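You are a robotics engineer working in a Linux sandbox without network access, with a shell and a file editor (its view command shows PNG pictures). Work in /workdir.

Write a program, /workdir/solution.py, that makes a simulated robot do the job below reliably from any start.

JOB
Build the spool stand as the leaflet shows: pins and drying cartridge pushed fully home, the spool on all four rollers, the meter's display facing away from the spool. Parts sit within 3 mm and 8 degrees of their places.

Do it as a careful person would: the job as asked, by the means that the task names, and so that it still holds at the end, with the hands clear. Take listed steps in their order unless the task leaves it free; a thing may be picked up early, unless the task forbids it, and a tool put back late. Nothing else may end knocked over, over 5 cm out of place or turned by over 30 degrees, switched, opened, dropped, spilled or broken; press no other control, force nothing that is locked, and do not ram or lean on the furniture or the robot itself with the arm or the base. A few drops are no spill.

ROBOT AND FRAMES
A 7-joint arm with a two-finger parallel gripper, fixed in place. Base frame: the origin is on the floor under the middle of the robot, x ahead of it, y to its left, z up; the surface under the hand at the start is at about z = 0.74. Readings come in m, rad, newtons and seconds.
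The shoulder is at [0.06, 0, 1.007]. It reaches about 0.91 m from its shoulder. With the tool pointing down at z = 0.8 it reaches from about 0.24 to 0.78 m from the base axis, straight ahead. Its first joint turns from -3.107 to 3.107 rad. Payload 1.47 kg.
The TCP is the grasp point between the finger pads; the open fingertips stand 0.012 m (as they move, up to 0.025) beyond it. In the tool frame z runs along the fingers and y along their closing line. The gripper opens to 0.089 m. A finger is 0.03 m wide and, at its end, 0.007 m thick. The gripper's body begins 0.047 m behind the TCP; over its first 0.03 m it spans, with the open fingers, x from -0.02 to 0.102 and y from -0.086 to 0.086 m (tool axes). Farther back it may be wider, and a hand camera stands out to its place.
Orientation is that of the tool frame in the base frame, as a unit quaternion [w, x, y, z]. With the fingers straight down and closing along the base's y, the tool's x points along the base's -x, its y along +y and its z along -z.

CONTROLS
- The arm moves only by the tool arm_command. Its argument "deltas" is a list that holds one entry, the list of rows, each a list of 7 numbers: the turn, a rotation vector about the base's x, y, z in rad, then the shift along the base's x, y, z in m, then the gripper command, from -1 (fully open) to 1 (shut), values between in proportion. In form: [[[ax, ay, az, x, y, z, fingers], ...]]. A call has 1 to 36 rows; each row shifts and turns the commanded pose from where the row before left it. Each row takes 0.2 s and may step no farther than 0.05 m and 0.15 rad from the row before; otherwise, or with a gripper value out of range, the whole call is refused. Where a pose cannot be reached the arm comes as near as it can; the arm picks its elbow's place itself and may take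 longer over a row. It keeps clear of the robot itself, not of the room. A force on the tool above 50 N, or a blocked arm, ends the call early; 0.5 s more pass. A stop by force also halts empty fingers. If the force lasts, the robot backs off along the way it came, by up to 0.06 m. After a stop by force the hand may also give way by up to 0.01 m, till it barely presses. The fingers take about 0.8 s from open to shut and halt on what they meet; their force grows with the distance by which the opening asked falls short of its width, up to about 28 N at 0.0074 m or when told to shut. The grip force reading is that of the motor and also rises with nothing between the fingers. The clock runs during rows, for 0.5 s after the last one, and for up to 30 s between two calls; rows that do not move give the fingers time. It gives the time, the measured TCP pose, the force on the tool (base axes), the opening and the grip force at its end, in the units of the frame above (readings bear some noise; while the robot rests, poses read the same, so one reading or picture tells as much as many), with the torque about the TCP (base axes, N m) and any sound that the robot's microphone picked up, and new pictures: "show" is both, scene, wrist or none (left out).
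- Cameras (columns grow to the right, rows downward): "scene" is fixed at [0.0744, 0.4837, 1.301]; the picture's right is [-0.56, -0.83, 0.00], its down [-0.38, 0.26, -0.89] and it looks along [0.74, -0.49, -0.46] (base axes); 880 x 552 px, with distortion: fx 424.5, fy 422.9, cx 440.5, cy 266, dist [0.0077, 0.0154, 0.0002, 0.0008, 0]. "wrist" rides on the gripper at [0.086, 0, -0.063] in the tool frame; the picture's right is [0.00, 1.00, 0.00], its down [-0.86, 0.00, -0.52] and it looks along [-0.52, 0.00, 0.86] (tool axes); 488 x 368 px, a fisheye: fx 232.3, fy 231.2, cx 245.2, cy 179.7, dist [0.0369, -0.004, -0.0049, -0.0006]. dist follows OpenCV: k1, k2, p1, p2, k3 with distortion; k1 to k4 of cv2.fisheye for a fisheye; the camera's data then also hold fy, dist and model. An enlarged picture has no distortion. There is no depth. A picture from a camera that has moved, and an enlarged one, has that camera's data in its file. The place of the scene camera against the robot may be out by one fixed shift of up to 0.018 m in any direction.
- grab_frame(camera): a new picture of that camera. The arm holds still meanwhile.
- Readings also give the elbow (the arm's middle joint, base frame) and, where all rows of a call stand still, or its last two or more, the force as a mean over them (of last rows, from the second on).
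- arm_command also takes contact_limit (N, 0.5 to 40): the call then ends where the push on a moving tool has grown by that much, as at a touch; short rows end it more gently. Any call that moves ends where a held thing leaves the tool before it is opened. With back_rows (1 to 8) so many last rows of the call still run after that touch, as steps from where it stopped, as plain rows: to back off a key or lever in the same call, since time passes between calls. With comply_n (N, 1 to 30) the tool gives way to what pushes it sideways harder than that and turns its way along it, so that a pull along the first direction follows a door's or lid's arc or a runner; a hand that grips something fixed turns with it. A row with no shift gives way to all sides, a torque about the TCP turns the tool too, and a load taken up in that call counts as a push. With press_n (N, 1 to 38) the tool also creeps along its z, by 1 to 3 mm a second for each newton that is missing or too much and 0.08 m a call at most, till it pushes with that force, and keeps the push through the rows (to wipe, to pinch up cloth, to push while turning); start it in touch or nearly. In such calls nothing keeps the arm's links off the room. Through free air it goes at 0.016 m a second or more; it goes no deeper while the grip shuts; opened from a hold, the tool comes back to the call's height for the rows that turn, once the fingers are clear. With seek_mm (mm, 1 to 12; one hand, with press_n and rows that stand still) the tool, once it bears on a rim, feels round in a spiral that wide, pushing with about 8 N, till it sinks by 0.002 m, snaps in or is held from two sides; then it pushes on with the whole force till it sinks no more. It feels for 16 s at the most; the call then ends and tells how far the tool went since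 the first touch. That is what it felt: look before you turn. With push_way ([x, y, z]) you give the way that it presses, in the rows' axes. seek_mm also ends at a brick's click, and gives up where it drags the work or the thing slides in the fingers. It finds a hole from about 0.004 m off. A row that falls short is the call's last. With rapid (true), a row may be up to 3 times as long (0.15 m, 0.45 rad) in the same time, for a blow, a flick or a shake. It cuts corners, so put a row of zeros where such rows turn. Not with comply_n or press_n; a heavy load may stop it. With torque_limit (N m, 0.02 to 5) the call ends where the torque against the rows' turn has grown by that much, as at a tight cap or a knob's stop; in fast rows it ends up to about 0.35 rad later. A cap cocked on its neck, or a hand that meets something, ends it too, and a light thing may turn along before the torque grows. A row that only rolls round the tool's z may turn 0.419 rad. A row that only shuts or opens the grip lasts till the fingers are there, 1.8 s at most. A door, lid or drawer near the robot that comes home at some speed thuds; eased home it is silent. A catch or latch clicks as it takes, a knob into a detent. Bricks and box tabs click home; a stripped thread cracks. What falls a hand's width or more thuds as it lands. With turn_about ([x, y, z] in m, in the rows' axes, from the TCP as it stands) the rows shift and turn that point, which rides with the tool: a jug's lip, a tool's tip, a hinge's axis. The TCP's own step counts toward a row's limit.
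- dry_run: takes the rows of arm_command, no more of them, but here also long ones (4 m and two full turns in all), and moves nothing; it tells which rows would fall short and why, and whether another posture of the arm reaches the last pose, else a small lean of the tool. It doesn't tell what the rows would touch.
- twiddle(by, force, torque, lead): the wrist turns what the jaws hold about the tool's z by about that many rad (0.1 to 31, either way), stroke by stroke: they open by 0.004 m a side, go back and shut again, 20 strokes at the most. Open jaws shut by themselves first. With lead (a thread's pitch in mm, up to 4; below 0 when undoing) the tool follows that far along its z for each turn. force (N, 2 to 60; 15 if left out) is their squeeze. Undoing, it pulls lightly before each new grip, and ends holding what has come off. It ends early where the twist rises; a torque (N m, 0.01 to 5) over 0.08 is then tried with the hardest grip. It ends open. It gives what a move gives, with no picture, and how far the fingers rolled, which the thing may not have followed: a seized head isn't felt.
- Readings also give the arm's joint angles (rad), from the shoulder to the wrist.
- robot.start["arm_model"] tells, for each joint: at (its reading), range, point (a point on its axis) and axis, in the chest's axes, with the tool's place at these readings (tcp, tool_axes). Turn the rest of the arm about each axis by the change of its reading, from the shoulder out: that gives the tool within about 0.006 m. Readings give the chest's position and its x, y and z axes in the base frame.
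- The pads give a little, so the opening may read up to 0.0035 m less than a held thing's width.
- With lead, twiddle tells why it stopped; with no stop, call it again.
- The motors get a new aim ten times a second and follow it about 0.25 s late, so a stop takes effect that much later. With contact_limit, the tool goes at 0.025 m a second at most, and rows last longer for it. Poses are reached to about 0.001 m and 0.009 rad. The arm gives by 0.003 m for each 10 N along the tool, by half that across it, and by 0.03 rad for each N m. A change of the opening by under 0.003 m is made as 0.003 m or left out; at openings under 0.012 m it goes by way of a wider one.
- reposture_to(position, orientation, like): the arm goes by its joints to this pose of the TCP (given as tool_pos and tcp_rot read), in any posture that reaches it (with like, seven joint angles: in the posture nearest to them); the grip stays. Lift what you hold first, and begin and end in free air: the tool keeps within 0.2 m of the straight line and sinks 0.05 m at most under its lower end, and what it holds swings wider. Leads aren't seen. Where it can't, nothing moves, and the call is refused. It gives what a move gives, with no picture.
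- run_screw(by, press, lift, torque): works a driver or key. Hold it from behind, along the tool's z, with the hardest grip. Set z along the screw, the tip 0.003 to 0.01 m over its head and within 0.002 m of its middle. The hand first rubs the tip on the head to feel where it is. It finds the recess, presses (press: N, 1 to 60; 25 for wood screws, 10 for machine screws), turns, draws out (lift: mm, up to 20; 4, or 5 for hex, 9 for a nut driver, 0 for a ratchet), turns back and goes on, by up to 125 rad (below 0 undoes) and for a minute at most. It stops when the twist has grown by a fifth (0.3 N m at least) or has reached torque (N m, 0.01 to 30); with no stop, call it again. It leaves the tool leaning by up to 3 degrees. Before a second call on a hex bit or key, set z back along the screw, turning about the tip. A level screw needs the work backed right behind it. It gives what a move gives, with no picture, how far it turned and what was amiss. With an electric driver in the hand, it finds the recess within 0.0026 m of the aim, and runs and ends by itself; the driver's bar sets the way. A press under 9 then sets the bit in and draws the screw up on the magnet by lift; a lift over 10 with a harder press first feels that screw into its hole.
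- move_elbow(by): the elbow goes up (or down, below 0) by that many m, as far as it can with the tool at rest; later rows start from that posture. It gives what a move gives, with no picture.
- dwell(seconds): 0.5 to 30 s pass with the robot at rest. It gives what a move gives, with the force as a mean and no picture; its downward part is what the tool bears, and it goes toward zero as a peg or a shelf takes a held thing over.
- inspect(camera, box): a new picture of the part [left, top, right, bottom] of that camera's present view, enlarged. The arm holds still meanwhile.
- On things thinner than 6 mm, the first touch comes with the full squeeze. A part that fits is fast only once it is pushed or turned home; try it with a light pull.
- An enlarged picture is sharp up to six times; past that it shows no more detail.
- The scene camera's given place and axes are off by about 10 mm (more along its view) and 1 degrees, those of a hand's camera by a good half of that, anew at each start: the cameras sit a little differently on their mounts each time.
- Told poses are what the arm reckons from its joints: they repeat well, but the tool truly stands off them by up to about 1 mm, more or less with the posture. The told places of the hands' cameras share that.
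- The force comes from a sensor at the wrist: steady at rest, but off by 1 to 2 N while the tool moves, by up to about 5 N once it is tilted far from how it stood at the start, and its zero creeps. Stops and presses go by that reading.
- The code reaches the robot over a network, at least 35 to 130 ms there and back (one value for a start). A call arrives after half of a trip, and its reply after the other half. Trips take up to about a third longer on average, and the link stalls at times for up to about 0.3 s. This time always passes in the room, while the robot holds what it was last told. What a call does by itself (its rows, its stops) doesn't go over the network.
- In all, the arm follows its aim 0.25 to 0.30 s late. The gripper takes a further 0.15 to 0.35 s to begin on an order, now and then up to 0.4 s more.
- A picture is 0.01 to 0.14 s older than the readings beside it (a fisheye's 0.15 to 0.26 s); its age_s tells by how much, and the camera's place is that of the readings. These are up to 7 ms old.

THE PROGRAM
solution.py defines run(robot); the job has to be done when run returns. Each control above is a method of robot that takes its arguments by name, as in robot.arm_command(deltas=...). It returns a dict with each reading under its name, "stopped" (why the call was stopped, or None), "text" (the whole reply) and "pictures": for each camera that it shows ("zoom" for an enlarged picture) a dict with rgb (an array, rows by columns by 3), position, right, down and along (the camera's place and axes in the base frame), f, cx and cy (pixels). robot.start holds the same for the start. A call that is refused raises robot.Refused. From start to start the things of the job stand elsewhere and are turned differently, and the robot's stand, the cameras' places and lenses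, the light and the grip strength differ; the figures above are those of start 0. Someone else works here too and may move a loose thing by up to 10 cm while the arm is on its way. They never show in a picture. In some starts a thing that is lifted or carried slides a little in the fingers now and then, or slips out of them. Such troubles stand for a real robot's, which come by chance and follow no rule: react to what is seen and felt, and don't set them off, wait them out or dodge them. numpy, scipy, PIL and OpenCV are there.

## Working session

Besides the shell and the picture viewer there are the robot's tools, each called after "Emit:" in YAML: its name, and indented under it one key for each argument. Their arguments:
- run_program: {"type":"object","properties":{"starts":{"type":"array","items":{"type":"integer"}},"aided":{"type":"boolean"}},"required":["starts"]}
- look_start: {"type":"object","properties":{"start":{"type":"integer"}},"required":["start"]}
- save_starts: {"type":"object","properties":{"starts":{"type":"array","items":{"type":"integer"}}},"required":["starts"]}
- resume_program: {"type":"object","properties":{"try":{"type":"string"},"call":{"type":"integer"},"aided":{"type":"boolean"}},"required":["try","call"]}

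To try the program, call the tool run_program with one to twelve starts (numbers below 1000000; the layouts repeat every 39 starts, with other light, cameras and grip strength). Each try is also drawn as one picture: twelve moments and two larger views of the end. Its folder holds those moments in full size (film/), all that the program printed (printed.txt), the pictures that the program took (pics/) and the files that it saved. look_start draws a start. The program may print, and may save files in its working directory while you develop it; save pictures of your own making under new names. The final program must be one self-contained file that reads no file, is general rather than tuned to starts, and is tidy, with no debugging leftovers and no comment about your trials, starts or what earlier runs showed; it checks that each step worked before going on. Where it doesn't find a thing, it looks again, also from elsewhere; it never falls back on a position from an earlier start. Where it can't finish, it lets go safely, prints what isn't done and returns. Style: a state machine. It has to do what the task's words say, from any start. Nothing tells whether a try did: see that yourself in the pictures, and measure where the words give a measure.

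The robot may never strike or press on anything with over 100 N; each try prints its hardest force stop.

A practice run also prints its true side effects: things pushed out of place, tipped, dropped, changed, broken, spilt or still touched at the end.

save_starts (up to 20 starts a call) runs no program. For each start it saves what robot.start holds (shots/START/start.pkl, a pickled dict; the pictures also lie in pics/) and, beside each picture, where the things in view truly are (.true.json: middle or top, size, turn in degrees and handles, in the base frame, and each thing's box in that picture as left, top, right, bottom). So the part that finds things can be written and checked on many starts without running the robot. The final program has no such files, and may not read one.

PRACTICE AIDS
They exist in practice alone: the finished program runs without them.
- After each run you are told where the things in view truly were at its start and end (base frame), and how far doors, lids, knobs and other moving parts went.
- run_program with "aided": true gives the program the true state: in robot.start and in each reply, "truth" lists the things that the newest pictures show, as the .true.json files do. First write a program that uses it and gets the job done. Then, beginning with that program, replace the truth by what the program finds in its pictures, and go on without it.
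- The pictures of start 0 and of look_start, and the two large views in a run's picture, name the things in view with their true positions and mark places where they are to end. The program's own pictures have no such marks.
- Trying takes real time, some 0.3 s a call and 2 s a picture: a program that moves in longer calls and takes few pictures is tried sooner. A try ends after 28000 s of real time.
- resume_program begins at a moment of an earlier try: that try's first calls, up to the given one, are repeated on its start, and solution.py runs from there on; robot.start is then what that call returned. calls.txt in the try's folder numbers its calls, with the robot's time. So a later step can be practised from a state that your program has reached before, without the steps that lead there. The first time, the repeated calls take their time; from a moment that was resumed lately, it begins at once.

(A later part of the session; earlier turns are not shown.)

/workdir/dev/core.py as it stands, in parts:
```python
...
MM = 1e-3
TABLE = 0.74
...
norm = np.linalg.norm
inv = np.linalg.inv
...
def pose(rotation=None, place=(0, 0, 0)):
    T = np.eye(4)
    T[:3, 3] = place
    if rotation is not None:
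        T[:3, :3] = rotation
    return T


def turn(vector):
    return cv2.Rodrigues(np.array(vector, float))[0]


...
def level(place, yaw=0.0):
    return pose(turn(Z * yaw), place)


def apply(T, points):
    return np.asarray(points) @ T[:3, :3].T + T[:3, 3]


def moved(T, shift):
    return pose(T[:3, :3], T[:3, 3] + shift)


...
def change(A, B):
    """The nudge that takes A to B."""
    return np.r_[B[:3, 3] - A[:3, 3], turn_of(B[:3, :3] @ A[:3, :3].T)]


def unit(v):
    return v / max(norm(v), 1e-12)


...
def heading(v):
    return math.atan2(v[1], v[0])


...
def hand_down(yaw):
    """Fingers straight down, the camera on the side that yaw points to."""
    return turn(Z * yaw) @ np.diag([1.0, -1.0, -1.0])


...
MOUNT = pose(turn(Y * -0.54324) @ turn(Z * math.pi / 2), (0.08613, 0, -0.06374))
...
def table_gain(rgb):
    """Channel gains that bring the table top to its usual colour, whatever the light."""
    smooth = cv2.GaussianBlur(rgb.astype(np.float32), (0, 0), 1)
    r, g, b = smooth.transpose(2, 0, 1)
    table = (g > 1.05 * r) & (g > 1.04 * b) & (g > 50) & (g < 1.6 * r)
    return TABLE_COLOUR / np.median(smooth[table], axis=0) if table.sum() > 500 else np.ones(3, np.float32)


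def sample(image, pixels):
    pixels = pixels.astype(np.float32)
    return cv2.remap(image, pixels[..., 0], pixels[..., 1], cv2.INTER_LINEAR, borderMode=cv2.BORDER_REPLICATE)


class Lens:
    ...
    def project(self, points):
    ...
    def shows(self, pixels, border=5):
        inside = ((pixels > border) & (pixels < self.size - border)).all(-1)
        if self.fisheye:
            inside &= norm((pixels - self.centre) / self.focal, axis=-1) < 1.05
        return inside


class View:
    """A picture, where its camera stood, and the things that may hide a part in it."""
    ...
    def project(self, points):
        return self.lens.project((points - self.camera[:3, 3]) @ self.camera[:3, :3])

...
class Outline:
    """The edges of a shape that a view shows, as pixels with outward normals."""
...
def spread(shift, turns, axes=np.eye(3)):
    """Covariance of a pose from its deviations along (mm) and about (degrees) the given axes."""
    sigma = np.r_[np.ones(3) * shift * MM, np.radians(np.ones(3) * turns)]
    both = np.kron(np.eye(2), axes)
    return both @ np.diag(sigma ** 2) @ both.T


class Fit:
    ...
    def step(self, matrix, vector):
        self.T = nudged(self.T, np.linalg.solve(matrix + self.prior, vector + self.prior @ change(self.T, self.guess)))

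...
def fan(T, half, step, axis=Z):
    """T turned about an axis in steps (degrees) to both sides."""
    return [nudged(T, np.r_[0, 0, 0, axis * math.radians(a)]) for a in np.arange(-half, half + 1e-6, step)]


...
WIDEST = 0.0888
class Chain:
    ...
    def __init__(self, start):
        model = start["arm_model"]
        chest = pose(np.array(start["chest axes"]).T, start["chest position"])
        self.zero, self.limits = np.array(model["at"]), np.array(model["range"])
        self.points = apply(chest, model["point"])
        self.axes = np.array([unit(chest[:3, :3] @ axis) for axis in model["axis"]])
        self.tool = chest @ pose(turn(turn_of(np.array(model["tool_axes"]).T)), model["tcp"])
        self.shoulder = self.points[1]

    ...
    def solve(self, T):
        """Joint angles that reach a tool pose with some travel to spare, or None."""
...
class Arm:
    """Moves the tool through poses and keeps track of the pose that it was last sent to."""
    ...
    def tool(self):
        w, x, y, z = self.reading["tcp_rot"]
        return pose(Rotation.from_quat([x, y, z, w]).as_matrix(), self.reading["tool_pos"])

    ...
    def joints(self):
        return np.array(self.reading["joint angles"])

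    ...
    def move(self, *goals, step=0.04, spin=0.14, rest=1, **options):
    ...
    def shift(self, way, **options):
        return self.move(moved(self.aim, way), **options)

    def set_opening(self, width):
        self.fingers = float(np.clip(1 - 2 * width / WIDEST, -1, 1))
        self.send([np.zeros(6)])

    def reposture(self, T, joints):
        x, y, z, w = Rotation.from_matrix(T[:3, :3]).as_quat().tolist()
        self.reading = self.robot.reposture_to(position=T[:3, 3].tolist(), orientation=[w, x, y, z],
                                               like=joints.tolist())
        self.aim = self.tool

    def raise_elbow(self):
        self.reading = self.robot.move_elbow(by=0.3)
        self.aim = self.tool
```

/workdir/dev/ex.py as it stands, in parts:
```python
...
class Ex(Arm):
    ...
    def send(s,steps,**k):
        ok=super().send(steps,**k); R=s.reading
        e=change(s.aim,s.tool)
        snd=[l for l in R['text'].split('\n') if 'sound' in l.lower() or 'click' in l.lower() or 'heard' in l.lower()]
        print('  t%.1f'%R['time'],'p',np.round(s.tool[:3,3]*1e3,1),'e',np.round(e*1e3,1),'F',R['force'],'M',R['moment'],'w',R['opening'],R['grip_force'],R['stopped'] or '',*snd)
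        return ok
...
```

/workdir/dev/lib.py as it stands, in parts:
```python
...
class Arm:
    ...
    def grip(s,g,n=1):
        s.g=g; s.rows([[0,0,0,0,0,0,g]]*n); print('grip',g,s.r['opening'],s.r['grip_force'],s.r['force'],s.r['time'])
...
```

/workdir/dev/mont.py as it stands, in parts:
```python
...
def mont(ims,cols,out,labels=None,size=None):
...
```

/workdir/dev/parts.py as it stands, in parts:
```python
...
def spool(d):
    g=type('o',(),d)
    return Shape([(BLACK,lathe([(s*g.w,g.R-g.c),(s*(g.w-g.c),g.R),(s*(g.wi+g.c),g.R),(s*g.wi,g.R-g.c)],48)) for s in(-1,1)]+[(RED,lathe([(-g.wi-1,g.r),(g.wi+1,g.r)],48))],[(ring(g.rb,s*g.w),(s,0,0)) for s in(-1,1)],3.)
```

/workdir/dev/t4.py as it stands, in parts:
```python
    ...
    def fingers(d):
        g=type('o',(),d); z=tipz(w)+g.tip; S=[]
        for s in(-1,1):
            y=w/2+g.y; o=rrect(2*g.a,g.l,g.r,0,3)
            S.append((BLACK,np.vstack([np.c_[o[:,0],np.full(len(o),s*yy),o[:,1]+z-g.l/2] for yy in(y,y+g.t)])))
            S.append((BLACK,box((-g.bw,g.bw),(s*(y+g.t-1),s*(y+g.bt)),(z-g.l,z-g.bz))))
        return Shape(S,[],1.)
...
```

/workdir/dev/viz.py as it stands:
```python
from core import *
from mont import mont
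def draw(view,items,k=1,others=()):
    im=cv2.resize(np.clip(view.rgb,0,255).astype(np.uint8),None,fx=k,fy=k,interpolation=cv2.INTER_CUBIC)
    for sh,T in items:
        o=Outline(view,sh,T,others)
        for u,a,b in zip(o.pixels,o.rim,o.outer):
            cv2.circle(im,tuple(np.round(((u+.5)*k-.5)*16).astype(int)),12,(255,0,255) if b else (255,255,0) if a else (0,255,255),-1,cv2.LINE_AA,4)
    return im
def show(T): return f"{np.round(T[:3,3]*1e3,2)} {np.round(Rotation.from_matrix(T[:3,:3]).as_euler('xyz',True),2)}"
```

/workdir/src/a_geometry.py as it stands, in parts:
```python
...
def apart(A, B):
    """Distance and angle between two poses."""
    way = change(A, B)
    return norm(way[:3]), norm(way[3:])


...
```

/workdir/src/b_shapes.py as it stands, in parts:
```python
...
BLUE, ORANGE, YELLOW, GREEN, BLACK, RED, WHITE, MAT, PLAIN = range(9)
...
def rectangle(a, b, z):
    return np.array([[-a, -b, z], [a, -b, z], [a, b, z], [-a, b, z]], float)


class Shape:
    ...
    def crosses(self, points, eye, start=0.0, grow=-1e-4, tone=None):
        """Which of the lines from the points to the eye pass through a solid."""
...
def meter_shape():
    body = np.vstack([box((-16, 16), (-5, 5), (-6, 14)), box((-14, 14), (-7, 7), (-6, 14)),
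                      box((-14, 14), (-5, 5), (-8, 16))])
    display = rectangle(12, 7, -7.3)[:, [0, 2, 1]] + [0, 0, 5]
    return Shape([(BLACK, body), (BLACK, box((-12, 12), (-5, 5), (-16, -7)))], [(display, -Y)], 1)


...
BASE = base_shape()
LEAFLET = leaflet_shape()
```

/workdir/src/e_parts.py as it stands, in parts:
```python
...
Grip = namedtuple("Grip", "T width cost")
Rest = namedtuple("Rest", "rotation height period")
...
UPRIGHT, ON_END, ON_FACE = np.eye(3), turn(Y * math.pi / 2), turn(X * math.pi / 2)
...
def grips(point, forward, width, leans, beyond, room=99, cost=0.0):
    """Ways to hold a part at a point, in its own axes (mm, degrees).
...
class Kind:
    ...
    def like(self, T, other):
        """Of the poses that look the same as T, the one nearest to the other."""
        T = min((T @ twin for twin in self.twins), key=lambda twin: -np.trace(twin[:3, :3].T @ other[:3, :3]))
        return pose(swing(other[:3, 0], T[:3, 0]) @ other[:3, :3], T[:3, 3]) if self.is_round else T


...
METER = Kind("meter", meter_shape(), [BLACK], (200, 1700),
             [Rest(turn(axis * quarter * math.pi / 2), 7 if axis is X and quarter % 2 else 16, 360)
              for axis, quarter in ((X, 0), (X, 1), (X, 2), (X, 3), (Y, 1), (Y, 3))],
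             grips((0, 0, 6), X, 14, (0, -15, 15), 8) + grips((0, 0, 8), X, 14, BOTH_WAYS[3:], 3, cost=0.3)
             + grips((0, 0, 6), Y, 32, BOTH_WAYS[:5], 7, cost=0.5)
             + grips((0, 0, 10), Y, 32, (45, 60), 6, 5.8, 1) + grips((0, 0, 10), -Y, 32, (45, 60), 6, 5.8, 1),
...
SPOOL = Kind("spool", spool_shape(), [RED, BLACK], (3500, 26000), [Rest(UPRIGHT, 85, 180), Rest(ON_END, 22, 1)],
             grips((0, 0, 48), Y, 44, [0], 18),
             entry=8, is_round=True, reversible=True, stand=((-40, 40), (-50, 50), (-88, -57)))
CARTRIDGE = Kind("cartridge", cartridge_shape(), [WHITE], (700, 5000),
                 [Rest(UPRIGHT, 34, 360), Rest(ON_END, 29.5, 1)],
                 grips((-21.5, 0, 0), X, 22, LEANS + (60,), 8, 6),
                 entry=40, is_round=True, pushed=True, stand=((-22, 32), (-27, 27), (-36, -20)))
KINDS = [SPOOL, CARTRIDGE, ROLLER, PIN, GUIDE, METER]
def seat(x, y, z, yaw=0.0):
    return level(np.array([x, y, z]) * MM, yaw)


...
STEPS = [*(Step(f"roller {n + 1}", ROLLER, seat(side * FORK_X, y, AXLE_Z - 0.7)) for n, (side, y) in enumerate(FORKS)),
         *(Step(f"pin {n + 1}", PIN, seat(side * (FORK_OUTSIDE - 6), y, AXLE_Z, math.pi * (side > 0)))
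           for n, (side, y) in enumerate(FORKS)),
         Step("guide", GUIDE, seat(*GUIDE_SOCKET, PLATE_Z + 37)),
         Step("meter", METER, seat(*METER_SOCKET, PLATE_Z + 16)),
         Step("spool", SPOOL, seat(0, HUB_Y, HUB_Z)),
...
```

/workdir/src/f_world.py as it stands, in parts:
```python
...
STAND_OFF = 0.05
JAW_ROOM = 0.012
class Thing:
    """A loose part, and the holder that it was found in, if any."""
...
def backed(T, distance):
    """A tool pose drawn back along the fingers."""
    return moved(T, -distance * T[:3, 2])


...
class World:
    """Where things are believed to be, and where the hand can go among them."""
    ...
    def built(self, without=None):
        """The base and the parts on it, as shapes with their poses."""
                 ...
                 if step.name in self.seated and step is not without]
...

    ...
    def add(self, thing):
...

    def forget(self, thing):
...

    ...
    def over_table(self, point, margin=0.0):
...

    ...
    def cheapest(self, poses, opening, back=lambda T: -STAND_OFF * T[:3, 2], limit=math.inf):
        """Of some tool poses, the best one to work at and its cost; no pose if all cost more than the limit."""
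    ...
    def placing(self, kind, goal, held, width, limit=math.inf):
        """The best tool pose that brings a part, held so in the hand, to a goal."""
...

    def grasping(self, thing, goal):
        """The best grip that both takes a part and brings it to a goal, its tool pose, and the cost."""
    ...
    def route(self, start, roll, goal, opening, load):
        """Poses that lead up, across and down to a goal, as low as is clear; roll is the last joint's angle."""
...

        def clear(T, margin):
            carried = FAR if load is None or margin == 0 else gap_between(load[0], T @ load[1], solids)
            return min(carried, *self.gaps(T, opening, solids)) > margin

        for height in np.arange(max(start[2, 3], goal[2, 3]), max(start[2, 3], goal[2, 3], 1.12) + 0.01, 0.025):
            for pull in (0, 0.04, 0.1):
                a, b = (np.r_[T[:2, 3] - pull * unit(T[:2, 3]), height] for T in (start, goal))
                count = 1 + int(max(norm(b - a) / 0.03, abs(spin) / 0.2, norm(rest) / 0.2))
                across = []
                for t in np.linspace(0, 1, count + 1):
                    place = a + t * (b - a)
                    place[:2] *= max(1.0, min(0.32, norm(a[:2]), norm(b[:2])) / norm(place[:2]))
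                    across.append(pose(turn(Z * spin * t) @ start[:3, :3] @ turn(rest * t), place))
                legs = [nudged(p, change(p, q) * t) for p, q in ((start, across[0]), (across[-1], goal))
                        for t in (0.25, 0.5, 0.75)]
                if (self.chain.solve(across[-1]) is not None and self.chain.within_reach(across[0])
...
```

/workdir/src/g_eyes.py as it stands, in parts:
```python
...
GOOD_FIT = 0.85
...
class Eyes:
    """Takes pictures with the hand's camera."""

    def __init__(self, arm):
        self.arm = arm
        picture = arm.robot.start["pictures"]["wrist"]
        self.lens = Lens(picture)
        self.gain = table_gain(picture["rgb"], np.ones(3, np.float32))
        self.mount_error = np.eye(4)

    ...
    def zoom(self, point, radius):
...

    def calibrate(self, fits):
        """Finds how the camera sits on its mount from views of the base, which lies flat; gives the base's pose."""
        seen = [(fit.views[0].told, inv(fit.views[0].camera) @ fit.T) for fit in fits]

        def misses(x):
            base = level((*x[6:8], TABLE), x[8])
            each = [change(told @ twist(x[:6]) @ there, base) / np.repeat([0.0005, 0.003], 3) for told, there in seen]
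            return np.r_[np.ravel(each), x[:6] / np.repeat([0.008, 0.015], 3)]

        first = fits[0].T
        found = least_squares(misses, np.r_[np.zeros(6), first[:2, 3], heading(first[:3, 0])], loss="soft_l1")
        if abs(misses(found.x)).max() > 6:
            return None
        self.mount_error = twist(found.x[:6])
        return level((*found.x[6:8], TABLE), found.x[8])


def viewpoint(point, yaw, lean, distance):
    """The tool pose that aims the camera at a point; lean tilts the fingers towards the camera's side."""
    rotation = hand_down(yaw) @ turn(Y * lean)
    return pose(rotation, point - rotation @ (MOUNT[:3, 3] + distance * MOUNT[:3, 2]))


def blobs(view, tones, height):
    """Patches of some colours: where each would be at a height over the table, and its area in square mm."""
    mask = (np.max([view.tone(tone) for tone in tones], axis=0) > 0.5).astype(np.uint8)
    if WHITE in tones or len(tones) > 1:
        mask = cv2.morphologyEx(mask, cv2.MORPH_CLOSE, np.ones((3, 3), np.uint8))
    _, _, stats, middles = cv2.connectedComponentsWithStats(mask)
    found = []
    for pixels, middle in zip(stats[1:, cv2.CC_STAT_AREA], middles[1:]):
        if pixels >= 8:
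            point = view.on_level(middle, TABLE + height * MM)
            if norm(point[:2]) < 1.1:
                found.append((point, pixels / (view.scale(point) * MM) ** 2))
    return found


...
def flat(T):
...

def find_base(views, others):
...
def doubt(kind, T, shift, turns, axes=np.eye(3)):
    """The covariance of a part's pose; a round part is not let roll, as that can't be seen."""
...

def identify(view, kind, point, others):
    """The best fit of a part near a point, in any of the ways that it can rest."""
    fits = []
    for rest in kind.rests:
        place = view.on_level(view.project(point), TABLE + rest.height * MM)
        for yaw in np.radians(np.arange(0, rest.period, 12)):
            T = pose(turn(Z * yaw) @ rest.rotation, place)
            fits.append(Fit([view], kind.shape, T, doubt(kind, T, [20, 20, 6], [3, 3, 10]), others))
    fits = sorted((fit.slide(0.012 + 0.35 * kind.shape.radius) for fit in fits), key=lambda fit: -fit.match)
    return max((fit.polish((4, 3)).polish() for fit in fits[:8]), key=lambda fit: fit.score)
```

```bash
cd /workdir; python3 - <<'E'
s=open('src/g_eyes.py').read()
i=s.index('def viewpoint'); j=s.index('def blobs')
s=s[:i]+'''def viewpoint(point, yaw, tilt, distance):
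    """The tool pose that aims the camera at a point from the side of yaw, the fingers tilted away from the robot."""
    rotation = turn(unit(np.cross(point, Z)) * tilt) @ hand_down(yaw)
    return pose(rotation, point - rotation @ (MOUNT[:3, 3] + distance * MOUNT[:3, 2]))


def display_light(view, T):
    """How much lighter than its frame the display is, on the side of the meter that faces the camera."""
    side = np.sign(apply(inv(T), view.eye)[1])
    display = [(x, 7.3 * side, z) for x in np.linspace(-10, 10, 15) for z in np.linspace(0, 10, 8)]
    frame = [(x, 7 * side, z) for x in np.linspace(-12, 12, 15) for z in (-5, -4)]
    grey = [sample(view.rgb, view.project(apply(T, np.array(p) * MM))[None]).mean(2) for p in (display, frame)]
    return side, (np.percentile(grey[0], 75) + 5) / (np.median(grey[1]) + 5)


'''+s[j:]
open('src/g_eyes.py','w').write(s)
s=open('src/b_shapes.py').read()
s=s.replace('''    display = rectangle(12, 7, -7.3)[:, [0, 2, 1]] + [0, 0, 5]
''','').replace("[(display, -Y)], 1)","step=1)")
open('src/b_shapes.py','w').write(s)
s=open('src/e_parts.py').read()
i=s.index("             [Rest(turn(axis * quarter"); j=s.index("             grips((0, 0, 6), X, 14")
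s=s[:i]+"             [Rest(UPRIGHT, 16, 180), Rest(ON_FACE, 7, 360), Rest(ON_END, 16, 360), Rest(ON_FACE @ ON_FACE, 16, 180)],\n"+s[j:]
open('src/e_parts.py','w').write(s)
s=open('src/f_world.py').read()
s=s.replace("max(norm(b - a) / 0.03, abs(spin) / 0.2, norm(rest) / 0.2))","max(norm(b - a) / 0.035, (abs(spin) + norm(rest)) / 0.135))")
open('src/f_world.py','w').write(s)
E
cat > src/h_job.py <<'E'
# ---------------------------------------------------------------- the job

HOVER = 0.025
PECKS = (0, 0.5, -0.5, 1.0, -1.0, 0.25, -0.25, 1.5, -1.5)


class Job:
    """A state machine: each state is a method that returns the next one."""

    def __init__(self, robot):
        self.arm = Arm(robot)
        self.eyes = Eyes(self.arm)
        self.world = World(self.arm.chain)
        self.step = self.thing = self.grip = self.target = self.held = None
        self.tries = Counter()

    def run(self):
        state = self.locate
        while state:
            state = state()

    def again(self, what, most):
        """Counts an attempt at something within the present step; tells whether it is still allowed."""
        key = (what, self.step and self.step.name)
        self.tries[key] += 1
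        return self.tries[key] <= most

    @property
    def kind(self):
        return self.step.kind

    @property
    def way(self):
        """The direction in which the present part goes into its seat."""
        return self.world.goal(self.step)[:3, 0] if self.kind.pushed else -Z

    # ------------------------------------------------------------ moving and looking

    def travel(self, goal):
        arm = self.arm
        load = None if self.held is None else (self.kind.shape, self.held)
        path = None if goal is None else self.world.route(arm.aim, arm.joints[6], goal, arm.opening, load)
        if path is None or not arm.move(*path[:-1]):
            return False
        if abs(arm.joints[2]) > 0.5:
            arm.raise_elbow()
        if max(apart(arm.tool, path[-2])) > 0.03:
            arm.aim = arm.tool
            return False
        return apart(arm.aim, goal)[0] < MM or arm.move(goal, contact_limit=8)

    def face(self, point, distance, yaws=(0, -1, 1, -2, 2), suits=lambda eye: True):
        """Aims the camera at a point, from a side (yaws count from straight out) with a free line of sight."""
        solids = [(shape, T) for shape, T in self.world.solids() if shape is LEAFLET or shape is SPOOL.shape]
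        poses = []
        for T in (viewpoint(point, heading(point) + yaw, tilt, distance) for yaw in yaws for tilt in (0, 0.26, 0.52, 0.78)):
            eye = apply(T, MOUNT[:3, 3])
            hidden = (shape.crosses(apply(inv(at), [point]), apply(inv(at), eye), 0.3, 0.02)[0] for shape, at in solids)
            if suits(eye) and not any(hidden):
                poses.append(T)
        return self.travel(self.world.cheapest(poses, self.arm.opening, lambda T: np.zeros(3))[0])

    def overviews(self, middle, turns):
        """Pictures of the table from high up, round about a point."""
        views = []
        radius = norm(middle[:2])
        outward = math.atan((radius - max(0.47, radius - 0.14)) / 0.46)
        for yaw in heading(middle) + np.array(turns):
            point = np.array([radius * math.cos(yaw), radius * math.sin(yaw), TABLE])
            if self.travel(viewpoint(point, yaw, 0.54 + outward, 0.46 / math.cos(outward))):
                views.append(self.eyes.frame())
        return views

    def carried(self, view):
        return [] if self.held is None else [(self.kind.shape, view.tool @ self.held)]

    def sight_base(self, view, reach=0.008):
        """Brings the base's pose up to date from a picture, if it is still about where it was."""
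        world = self.world
        fit = best_fit([view], BASE, fan(flat(world.base), 2, 2), spread([5, 5, 0.7], [0.15, 0.15, 1.5]), reach,
                       world.built()[1:] + self.carried(view), keep=2)
        if fit.score > GOOD_FIT:
            world.base = fit.T
        return fit.score > GOOD_FIT

    def sight_part(self, view, kind, T, others, shift=4, turns=2, reach=0.006):
        """A part's pose from a picture, if it is about where it is expected; else None."""
        fit = best_fit([view], kind.shape, [T], doubt(kind, T, shift, turns), reach, others)
        return kind.like(fit.T, T) if fit.score > GOOD_FIT else None

    def sight_held(self, view):
        """Brings the held part's pose in the hand up to date from a picture; it may have slid between the pads."""
        kind, T, axes = self.kind, view.tool @ self.held, view.tool[:3, :3]
        for swung, reach in ((0, 0.004), (48, 0.02)):
            covariance = doubt(kind, T, [4, 0.5, 4], [1.5, 5, 1.5], axes)
            fit = best_fit([view], kind.shape, fan(T, swung, 8, axes[:, 1]), covariance, reach, self.world.built())
            if fit.score > GOOD_FIT + 0.15 * (swung == 0):
                self.held = inv(view.tool) @ kind.like(fit.T, T)
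                return True
        return False

    def sight_seat(self, view):
        """Brings up to date what the present part is fitted to: the base, or for the cartridge the spool."""
        if self.kind is not CARTRIDGE:
            return self.sight_base(view)
        world = self.world
        T = self.sight_part(view, SPOOL, world.base @ world.seated["spool"], self.carried(view))
        if T is not None:
            world.seated["spool"] = inv(world.base) @ T
        return T is not None

    def seat_view(self, margin):
        part = self.arm.tool @ self.held if self.held is not None else self.world.goal(self.step)
        ends = part[:3, 3], self.world.goal(self.step)[:3, 3]
        return self.eyes.zoom(np.mean(ends, axis=0), self.kind.shape.radius + margin + norm(ends[1] - ends[0]) / 2)

    def holding(self):
        return abs(self.arm.opening - self.grip.width) < 0.005

    def tool_short_of_seat(self, distance):
        goal = self.kind.like(self.world.goal(self.step), self.arm.aim @ self.held)
        return moved(goal @ inv(self.held), -self.way * distance)

    def way_left(self):
        """How far the held part still is from its seat, along its way in."""
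        return (self.world.goal(self.step)[:3, 3] - apply(self.arm.tool, self.held[:3, 3])) @ self.way

    # ------------------------------------------------------------ states: finding things

    def locate(self):
        """Rises into the working posture and looks for the base."""
        arm, world = self.arm, self.world
        views = [View(p, table_gain(p["rgb"], self.eyes.gain)) for p in arm.robot.start["pictures"].values()]
        patches = [(area, *point) for view in views for point, area in blobs(view, [BLUE], 15) if area > 3000]
        middle = np.array(max(patches)[1:]) if patches else arm.tool[:3, 3]
        middle = np.r_[unit(middle[:2]) * np.clip(norm(middle[:2]), 0.45, 0.7), TABLE]
        high = viewpoint(np.r_[unit(middle[:2]) * 0.47, TABLE], heading(middle), 0.54, 0.46)
        arm.reposture(high, arm.chain.solve(high))
        for yaw in (0, -0.6, 0.6, -1.2, 1.2):
            world.base = find_base(self.overviews(middle, [yaw]), [])
            if world.base is not None:
                return self.calibrate
        return self.give_up

    def calibrate(self):
        """Views the base from several sides to learn how the camera sits on the hand."""
        world, fits = self.world, []
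        for yaw in (-2, -0.7, 0.7, 2):
            middle = world.base[:3, 3] + Z * 0.02
            if self.face(middle, 0.3, [yaw]):
                fit = best_fit([self.eyes.zoom(middle, 0.14)], BASE, fan(world.base, 4, 2), spread(12, [1, 1, 3]), 0.03)
                fits += [fit] if fit.score > GOOD_FIT else []
        base = self.eyes.calibrate(fits) if len(fits) >= 3 else None
        if base is None:
            return self.locate if self.again("calibrate", 3) else self.give_up
        world.base = base
        return self.survey

    def survey(self):
        """Looks over the whole table: finds the base again, and every part that is still to be fitted."""
        world = self.world
        if not self.again("survey", 8):
            return self.give_up
        wide = self.tries["survey", self.step and self.step.name] > 2
        views = self.overviews(world.base[:3, 3], (0.9, 0.45, 0, -0.45, -0.9) if wide else (0.5, 0, -0.5))
        table, leaflet = map_table(views) if views else (None, None)
        base = find_base(views, self.carried(views[0])) if views else None
        if table is None or base is None:
            return self.survey
        world.table, world.leaflet = table, world.leaflet if leaflet is None else leaflet
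        if apart(base, world.base)[0] > 0.004 or apart(base, world.base)[1] > 0.04:
            world.base = base
        for kind in KINDS:
            self.take_stock(kind, views)
        return self.choose if self.held is None else self.carry

    def take_stock(self, kind, views):
        """Forgets the parts of a kind that are gone from their places, and looks closely at new ones."""
        world = self.world
        screens = [] if world.leaflet is None else [(LEAFLET, world.leaflet)]
        spots = [(point, view) for view in views for point, area in blobs(view, kind.tones, kind.rests[0].height)
                 if kind.areas[0] < area < kind.areas[1] and world.over_table(point, -0.02)
                 and view.shows(point[None], screens + self.carried(view))[0]]
        near = 0.008 + 0.5 * kind.shape.radius
        for thing in [thing for thing in world.loose if thing.kind is kind]:
            if not any(norm((point - thing.T[:3, 3])[:2]) < near for point, _ in spots):
                world.forget(thing)
        wanted = sum(step.kind is kind and step.name not in world.seated for step in STEPS)
        wanted -= self.held is not None and self.kind is kind
        tried, close = [], None
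        for point, view in sorted(spots, key=lambda spot: (-sum(norm(p - spot[0]) < near for p, _ in spots),
                                                           norm(spot[0] - spot[1].eye))):
            parts = world.built()[1:] + [(thing.kind.shape, thing.T) for thing in world.loose]
            if sum(thing.kind is kind for thing in world.loose) >= wanted or len(tried) > wanted + 3:
                break
            if any(norm(point - p) < near for p in tried) or not view.shows(point[None], parts)[0]:
                continue
            tried.append(point)
            if self.face(point, 0.24 + kind.shape.radius):
                close = self.eyes.zoom(point, 0.025 + 1.3 * kind.shape.radius)
                fit = identify(close, kind, point, world.built() + self.carried(close))
                if fit.score > GOOD_FIT and (T := self.read_display(fit.T) if kind is METER else fit.T) is not None:
                    world.add(Thing(kind, T))

    def read_display(self, T):
        """The meter's pose with its display on the right side, seen by a look at one of its faces."""
        point = T[:3, 3]
        if not self.face(point, 0.22, np.arange(-2.8, 2.9, 0.4), lambda eye: abs(unit(eye - point) @ T[:3, 1]) > 0.48):
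            return None
        view = self.eyes.zoom(point, 0.04)
        T = self.sight_part(view, METER, T, self.world.built(), turns=4, reach=0.01)
        if T is None:
            return None
        side, light = display_light(view, T)
        return T if (side < 0) == (light > 1.5) else T @ level((0, 0, 0), math.pi)

    # ------------------------------------------------------------ states: taking a part

    def choose(self):
        """Takes up the leaflet's next step, and picks the part and the grip for it."""
        world = self.world
        self.step = next((step for step in STEPS if step.name not in world.seated), None)
        if self.step is None:
            return self.park
        goal = world.goal(self.step)
        plans = [(*world.grasping(thing, goal), thing) for thing in world.loose if thing.kind is self.kind]
        if not plans or min(plan[2] for plan in plans) == math.inf:
            return self.survey
        self.grip, self.target, _, self.thing = min(plans, key=lambda plan: plan[2] + apart(plan[3].T, goal)[0])
        return self.reach

    def reach(self):
        """Goes to just short of the part and looks at it again."""
        arm, thing = self.arm, self.thing
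        arm.set_opening(self.grip.width + JAW_ROOM)
        if not self.again("reach", 10):
            return self.give_up
        if self.travel(backed(self.target, STAND_OFF)):
            view = self.eyes.zoom(thing.T[:3, 3], 0.012 + 1.2 * thing.kind.shape.radius)
            covariance = doubt(thing.kind, thing.T, [8, 8, 2], [2, 2, 4])
            fit = best_fit([view], thing.kind.shape, fan(thing.T, 8, 4), covariance, 0.012, self.world.built())
            if fit.score > GOOD_FIT:
                T = thing.kind.like(fit.T, thing.T)
                distance, turned = apart(T, thing.T)
                self.target, thing.T = T @ inv(thing.T) @ self.target, T
                return self.grasp if distance < 0.005 and turned < 0.08 else self.choose
        self.world.forget(thing)
        return self.survey

    def grasp(self):
        """Closes on the part and lifts it out."""
        arm, thing = self.arm, self.thing
        arm.move(backed(self.target, STAND_OFF - 0.005), self.target, step=0.015, contact_limit=4)
        if apart(arm.tool, self.target)[0] < 0.003:
            arm.set_opening(0)
            if self.holding():
                self.held = inv(self.target) @ thing.T
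                self.world.loose.remove(thing)
                arm.shift(Z * 0.04, step=0.01)
                return self.carry
            arm.set_opening(self.grip.width + JAW_ROOM)
        arm.move(backed(arm.aim, STAND_OFF), step=0.015)
        self.world.forget(thing)
        return self.survey

    def lost(self):
        """The part has left the fingers: looks for it."""
        print(f"The {self.kind.name} slipped out of the fingers.")
        self.held = None
        self.arm.set_opening(WIDEST)
        self.arm.shift(Z * 0.03)
        return self.survey

    # ------------------------------------------------------------ states: fitting a part

    def carry(self):
        """Brings the part over its seat and looks at both."""
        kind, world = self.kind, self.world
        if not self.holding():
            return self.lost
        if not self.again("carry", 10):
            return self.give_up
        home = world.placing(kind, world.goal(self.step), self.held, self.grip.width)[0]
        if home is None:
            return self.set_down
        if not self.travel(moved(home, Z * HOVER - self.way * (kind.entry + 0.008 * kind.pushed))) or not self.holding():
            return self.carry
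        view = self.seat_view(0.05)
        if not self.sight_held(view):
            return self.set_down if self.holding() else self.lost
        return self.align if self.sight_seat(view) else self.survey

    def align(self):
        """Holds the part just before its seat and measures both once more."""
        self.arm.move(self.tool_short_of_seat(self.kind.entry + 0.005), step=0.015, contact_limit=5)
        if not self.holding():
            return self.lost
        view = self.seat_view(0.02)
        if self.sight_held(view) and self.sight_seat(view):
            return self.slide_in if self.kind.pushed else self.lower_in
        self.arm.shift(Z * HOVER)
        return self.carry

    def lower_in(self):
        """Lowers the part into its seat; where it stops on the rim, tries a little to the side."""
        arm, kind = self.arm, self.kind
        for peck in PECKS:
            aside = self.world.base[:3, 0] * peck * MM
            arm.move(moved(self.tool_short_of_seat(kind.entry + 0.003), aside), step=0.01)
            for force in (4, 10, 20):
                arm.move(moved(self.tool_short_of_seat(-0.002 - force * 0.0003), aside), step=0.005, contact_limit=force)
                if not 0.0015 < self.way_left() < kind.entry - 0.002:
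                    break
            if not self.holding():
                return self.lost
            if self.way_left() < 0.002:
                view = self.seat_view(0.02)
                self.sight_seat(view)
                if not self.sight_held(view) or self.way_left() < 0.002:
                    return self.release
            if peck < 0:
                break
        arm.move(self.tool_short_of_seat(kind.entry + HOVER), step=0.015)
        return self.carry

    def slide_in(self):
        """Pushes the part in from the side in stages, watching that what takes it is not pushed away."""
        arm, kind = self.arm, self.kind
        arm.move(self.tool_short_of_seat(kind.entry + 0.002))
        left = kind.entry
        for stage in (kind.entry - 0.011, 0.003, -0.0005, -0.001):
            arm.move(self.tool_short_of_seat(stage), step=0.004, contact_limit=6)
            if not self.holding():
                return self.lost
            view = self.seat_view(0.02)
            self.sight_seat(view)
            self.sight_held(view)
            left = self.way_left()
            if left < 0.0005 or left > stage + 0.004:
                break
        if left < kind.entry / 2:
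            return self.release
        arm.move(moved(arm.aim, -self.way * (kind.entry - left + 0.008)), step=0.005)
        arm.shift(Z * HOVER)
        return self.carry

    def release(self):
        arm = self.arm
        arm.set_opening(self.grip.width + JAW_ROOM)
        self.held = None
        arm.move(backed(arm.aim, 0.015), backed(arm.aim, STAND_OFF), step=0.015)
        return self.check

    def check(self):
        """Looks whether the part sits where it belongs."""
        world, kind = self.world, self.kind
        world.seated[self.step.name] = inv(world.base) @ world.goal(self.step)
        view = self.seat_view(0.02)
        self.sight_seat(view)
        goal = world.goal(self.step)
        T = self.sight_part(view, kind, goal, world.built(self.step))
        del world.seated[self.step.name]
        if T is None:
            return self.survey
        distance, turned = apart(T, goal)
        if distance < 0.002 and turned < 0.09:
            world.seated[self.step.name] = inv(world.base) @ T
            print(f"Fitted: {self.step.name}, {distance / MM:.1f} mm and {math.degrees(turned):.1f} degrees off.")
        else:
            world.add(Thing(kind, T))
        return self.choose

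    def set_down(self):
        return self.give_up

    # ------------------------------------------------------------ states: ending

    def park(self):
        self.arm.shift(Z * 0.08)
        missing = [step.name for step in STEPS if step.name not in self.world.seated]
        print("Not done: " + ", ".join(missing) + "." if missing else "The spool stand is built.")

    def give_up(self):
        return self.park


def run(robot):
    Job(robot).run()
E
cat > dev/trace.py <<'E'


# ================= development trace =================
import pickle as _pk, time as _tm, sys as _sys, traceback as _tb
np.set_printoptions(suppress=True,precision=3,linewidth=170)
_F=[None]; _IMS=[]
def _log(*a):
    if _F[0] is None: _F[0]=open('trace.txt','w')
    print(*a,file=_F[0],flush=True)
def _show(T): return f"{np.round(T[:3,3]*1e3,1)} {np.round(Rotation.from_matrix(T[:3,:3]).as_euler('xyz',True),1)}"
_NAMES={id(BASE):'base',**{id(k.shape):k.name for k in KINDS}}
def _note(f,tag):
    v=f.views[0]; im=np.clip(v.rgb,0,255).astype(np.uint8); o=Outline(v,f.shape,f.T,f.others)
    for u,a,b in zip(o.pixels,o.rim,o.outer):
        cv2.circle(im,tuple(np.round(u*16).astype(int).tolist()),12,(255,0,255) if b else (255,255,0) if a else (0,255,255),-1,cv2.LINE_AA,4)
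    n=_NAMES[id(f.shape)]; _IMS.append((f"{n} {f.score:.2f}",cv2.imencode('.jpg',im)[1]))
    _log(f"   #{len(_IMS)-1} {tag} {n}",_show(f.T),'d',np.round(change(f.guess,f.T)*1e3,1),'m%.2f s%.2f c%.2f seen%.2f = %.2f'%(f.match,f.sharp,f.colour,f.seen,f.score))
    return f
_bf,_id,_send,_dl,_mt,_view=best_fit,identify,Arm.send,display_light,map_table,Eyes.view
def best_fit(*a,**k): return _note(_bf(*a,**k),_sys._getframe(1).f_code.co_name)
def identify(*a,**k): return _note(_id(*a,**k),'identify')
def display_light(*a):
    r=_dl(*a); _log('   display',r); return r
def map_table(views):
    r=_mt(views); _log('   leaflet',None if r[1] is None else _show(r[1]))
    for v in views: _IMS.append(('frame',cv2.imencode('.jpg',np.clip(v.rgb,0,255).astype(np.uint8))[1]))
    return r
def _s(self,steps,**k):
    ok=_send(self,steps,**k); R=self.reading; e=change(self.aim,self.tool)*1e3
    extra=[l for l in R['text'].split('\n') if l.split(':')[0] not in('time','tool_pos','tcp_rot','force','mean force','moment','opening','grip_force','joint angles','elbow','chest position','chest axes',"joints allow a turn about the tool's z of",'truth') and 'as much as was asked' not in l]
    _log('  c%d t%.0f'%(_N[0],R['time']),len(steps),np.round(self.tool[:3,3]*1e3,1),'e',np.round(e[:3],1),'%.0f'%norm(e[3:]),'F',R['force'],'w%.1f'%(R['opening']*1e3),'q3 %.1f q7 %.1f'%(self.joints[2],self.joints[6]),'' if ok else 'STOP',*extra)
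    return ok
Arm.send=_s
_N=[0]
class _Count:
    def __init__(s,r): s._r=r
    def __getattr__(s,n):
        f=getattr(s._r,n)
        if n in('start','Refused'): return f
        def g(**k):
            _N[0]+=1; return f(**k)
        return g
def run(robot):
    job=Job(_Count(robot)); state=job.locate; snaps={}; t0=_tm.time()
    try:
        if '_resume' in globals(): state=_resume(job)
        while state:
            _log(f"== {state.__name__} {job.step and job.step.name} c{_N[0]} cpu{_tm.process_time():.0f} real{_tm.time()-t0:.0f}"+(f" held {_show(job.held)}" if job.held is not None else ''))
            w=job.world
            if job.thing is None or state.__name__ not in('reach','grasp'):
                snaps[_N[0]]=dict(state=state.__name__,step=job.step and job.step.name,mount=job.eyes.mount_error,gain=job.eyes.gain,lens=job.eyes.lens.__dict__,chain=job.arm.chain.__dict__,aim=job.arm.aim,fingers=job.arm.fingers,base=w.base,leaflet=w.leaflet,table=w.table,
                    loose=[(t.kind.name,t.T) for t in w.loose],stands=[([k.name for k in KINDS if k.stand is s][0],T) for s,T in w.stands],seated=dict(w.seated),held=job.held,grip=job.grip and tuple(job.grip))
            state=state()
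    finally:
        _pk.dump(_IMS,open('ims.pkl','wb')); _pk.dump(snaps,open('snaps.pkl','wb'))
E
cat > dev/resume.py <<'E'
def _resume(job):
    S=_pk.load(open(_RES[0],'rb'))[_RES[1]]; w=job.world; K={k.name:k for k in KINDS}; _N[0]=_RES[1]
    job.step=next((s for s in STEPS if s.name==S['step']),None); job.eyes.mount_error=S['mount']; job.eyes.gain=S['gain']; job.arm.aim=S['aim']; job.arm.fingers=S['fingers']
    w.base,w.leaflet,w.table,w.seated=S['base'],S['leaflet'],S['table'],S['seated']; w.loose=[Thing(K[n],T) for n,T in S['loose']]; w.stands=[(K[n].stand,T) for n,T in S['stands']]
    job.held=S['held']; job.grip=S['grip'] and Grip(*S['grip'])
    return getattr(job,_RES[2] or S['state'])
_run=run
def run(robot):
    S0=_pk.load(open('/workdir/shots/%d/start.pkl'%(_RES[3]%39),'rb')); S=_pk.load(open(_RES[0],'rb'))[_RES[1]]
    robot.start.setdefault('arm_model',S0['arm_model']); robot.start['pictures']={**S0['pictures'],**(robot.start.get('pictures') or {})}
    _run(robot)
E
cat > build.py <<'E'
import glob,sys
src=''.join(open(f).read() for f in sorted(glob.glob('/workdir/src/*.py'))).rstrip()+'\n'
open('/workdir/dev/core.py','w').write(src)
a=sys.argv[1:]
if a and a[0]=='final': open('/workdir/solution.py','w').write(src)
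if a and a[0]=='dev':
    src+=open('/workdir/dev/trace.py').read()
    if len(a)>2:   # build.py dev RUNDIR CALL [state]
        d=glob.glob('/workdir/runs/'+a[1]+'*')[0]
        src+=f"_RES=({d+'/snaps.pkl'!r},{a[2]},{a[3] if len(a)>3 else None!r},{d.split('start')[-1]})\n"+open('/workdir/dev/resume.py').read()
    open('/workdir/solution.py','w').write(src)
E
cat > dev/ims.py <<'E'
import sys,pickle,glob,cv2
sys.path.insert(0,'/workdir/dev')
from mont import mont
d=sorted(glob.glob('/workdir/runs/*'))[-1] if sys.argv[1]=='-' else glob.glob('/workdir/runs/%s*'%sys.argv[1])[0]
L=pickle.load(open(d+'/ims.pkl','rb')); cols=int(sys.argv[2])
idx=eval(sys.argv[3]) if len(sys.argv)>3 and sys.argv[3]!='-' else range(len(L))
mont([cv2.imdecode(L[i][1],1) for i in idx],cols,'/workdir/dev/a.png',[f"{i} {L[i][0]}" for i in idx],int(sys.argv[4]) if len(sys.argv)>4 else 300)
E
python3 build.py dev; cd dev; cat > t6.py <<'E'
from viz import *
import pickle,time
np.set_printoptions(suppress=True,precision=3,linewidth=170)
NAME={'roller':'orange roller','pin':'yellow axle pin','guide':'green filament guide','meter':'damp meter','spool':'small red spool','cartridge':'white drying cartridge'}
for s in (0,4,9,36):
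    L=pickle.load(open(f'../runs/015_start{s}/log.pkl','rb')); V=[View(p,table_gain(p['rgb'],1),opening=.0888) for p in L]
    t=time.time(); tab,leaf=map_table(V); b=find_base(V,[]); print(s,'leaf',None if leaf is None else show(leaf),'base',show(b),'%.1fs'%(time.time()-t))
    w=World(None); w.table=tab
    for k in KINDS:
        tr=[np.array(t['centre']) for p in L for t in p['truth'] if t['name']==NAME[k.name]]
        sp=[(p,a) for v in V for p,a in blobs(v,k.tones,k.rests[0].height) if w.over_table(p,-.02) and v.shows(p[None],[(LEAFLET,leaf)])[0]]
        d=lambda p:min(norm((p-q)[:2]) for q in tr); near=.008+.5*k.shape.radius
        print('  ',k.name,k.areas,'true',sorted(int(a) for p,a in sp if d(p)<near),'false',[(int(p[0]*1e3),int(p[1]*1e3),int(a)) for p,a in sp if d(p)>=near and k.areas[0]<a<k.areas[1]][:8])
E
python3 t6.py
```

```text
0 leaf [730.  50. 740.] [  0.   0. -90.] base [466.98 -76.73 740.  ] [  0.     0.   -92.54] 2.3s
   spool (3500, 26000) true [8637, 10585, 18757, 21964] false []
   cartridge (700, 5000) true [118, 1780, 1912, 2014, 2072] false [(250, 112, 1016)]
   roller (90, 1100) true [340, 342, 343, 355, 366, 374, 377, 384, 470, 472] false []
   pin (60, 500) true [174, 183, 194, 194, 208, 216, 217, 228, 229, 236] false []
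   guide (120, 2000) true [334, 574, 800] false []
   meter (200, 1700) true [507, 593, 607] false [(617, 254, 1290), (516, -197, 313), (638, 137, 801), (515, -190, 385), (605, -383, 395)]
4 leaf [520. 680. 740.] [  0.   0. -44.] base [461.43 518.99 740.  ] [   0.      0.   -159.01] 2.2s
   spool (3500, 26000) true [10203, 18014, 18503] false []
   cartridge (700, 5000) true [43, 297, 1904, 2319] false [(676, 404, 1921), (693, 392, 2278)]
   roller (90, 1100) true [346, 351, 360, 379, 396, 407, 473, 483, 484, 500, 505, 585, 602] false [(511, 300, 493)]
   pin (60, 500) true [226, 231, 241, 261] false [(570, 247, 311), (539, 202, 293), (573, 254, 231), (541, 206, 220), (576, 255, 237), (544, 208, 227), (186, 553, 235), (146, 513, 231)]
   guide (120, 2000) true [648, 703, 884, 1081] false []
   meter (200, 1700) true [37, 220, 231] false [(651, 382, 214), (656, 390, 303), (292, 683, 900), (657, 397, 474), (468, 261, 228)]
9 leaf [440. 660. 740.] [  0.   0. -42.] base [307.   404.59 740.  ] [ 0.    0.   27.99] 2.4s
   spool (3500, 26000) true [8852, 17467, 21612] false []
   cartridge (700, 5000) true [2004, 2030, 2345, 2483] false [(-11, 438, 2652)]
   roller (90, 1100) true [322, 338, 345, 380, 382, 382, 390, 476, 487, 526, 547, 572] false [(151, 564, 611)]
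   pin (60, 500) true [133, 157, 171, 184, 190, 204, 262, 271] false [(82, 597, 259), (57, 545, 264), (80, 596, 245), (55, 545, 260), (82, 593, 223), (57, 543, 222)]
   guide (120, 2000) true [348, 687, 691, 757] false []
   meter (200, 1700) true [398, 592, 605, 766] false [(326, 93, 595), (219, 673, 590), (560, 433, 223)]
36 leaf [590. 130. 740.] [  0.   0. -40.] base [530.56 388.72 740.  ] [  0.    0.  139.3] 2.2s
   spool (3500, 26000) true [7672, 9469, 21783] false []
   cartridge (700, 5000) true [] false []
   roller (90, 1100) true [367, 382, 465, 474, 504, 515, 541, 577] false [(494, 621, 319)]
   pin (60, 500) true [251, 253, 254, 264] false [(285, 577, 291), (274, 521, 301), (285, 577, 291), (275, 521, 284)]
   guide (120, 2000) true [] false []
   meter (200, 1700) true [] false [(697, 442, 260)]
```

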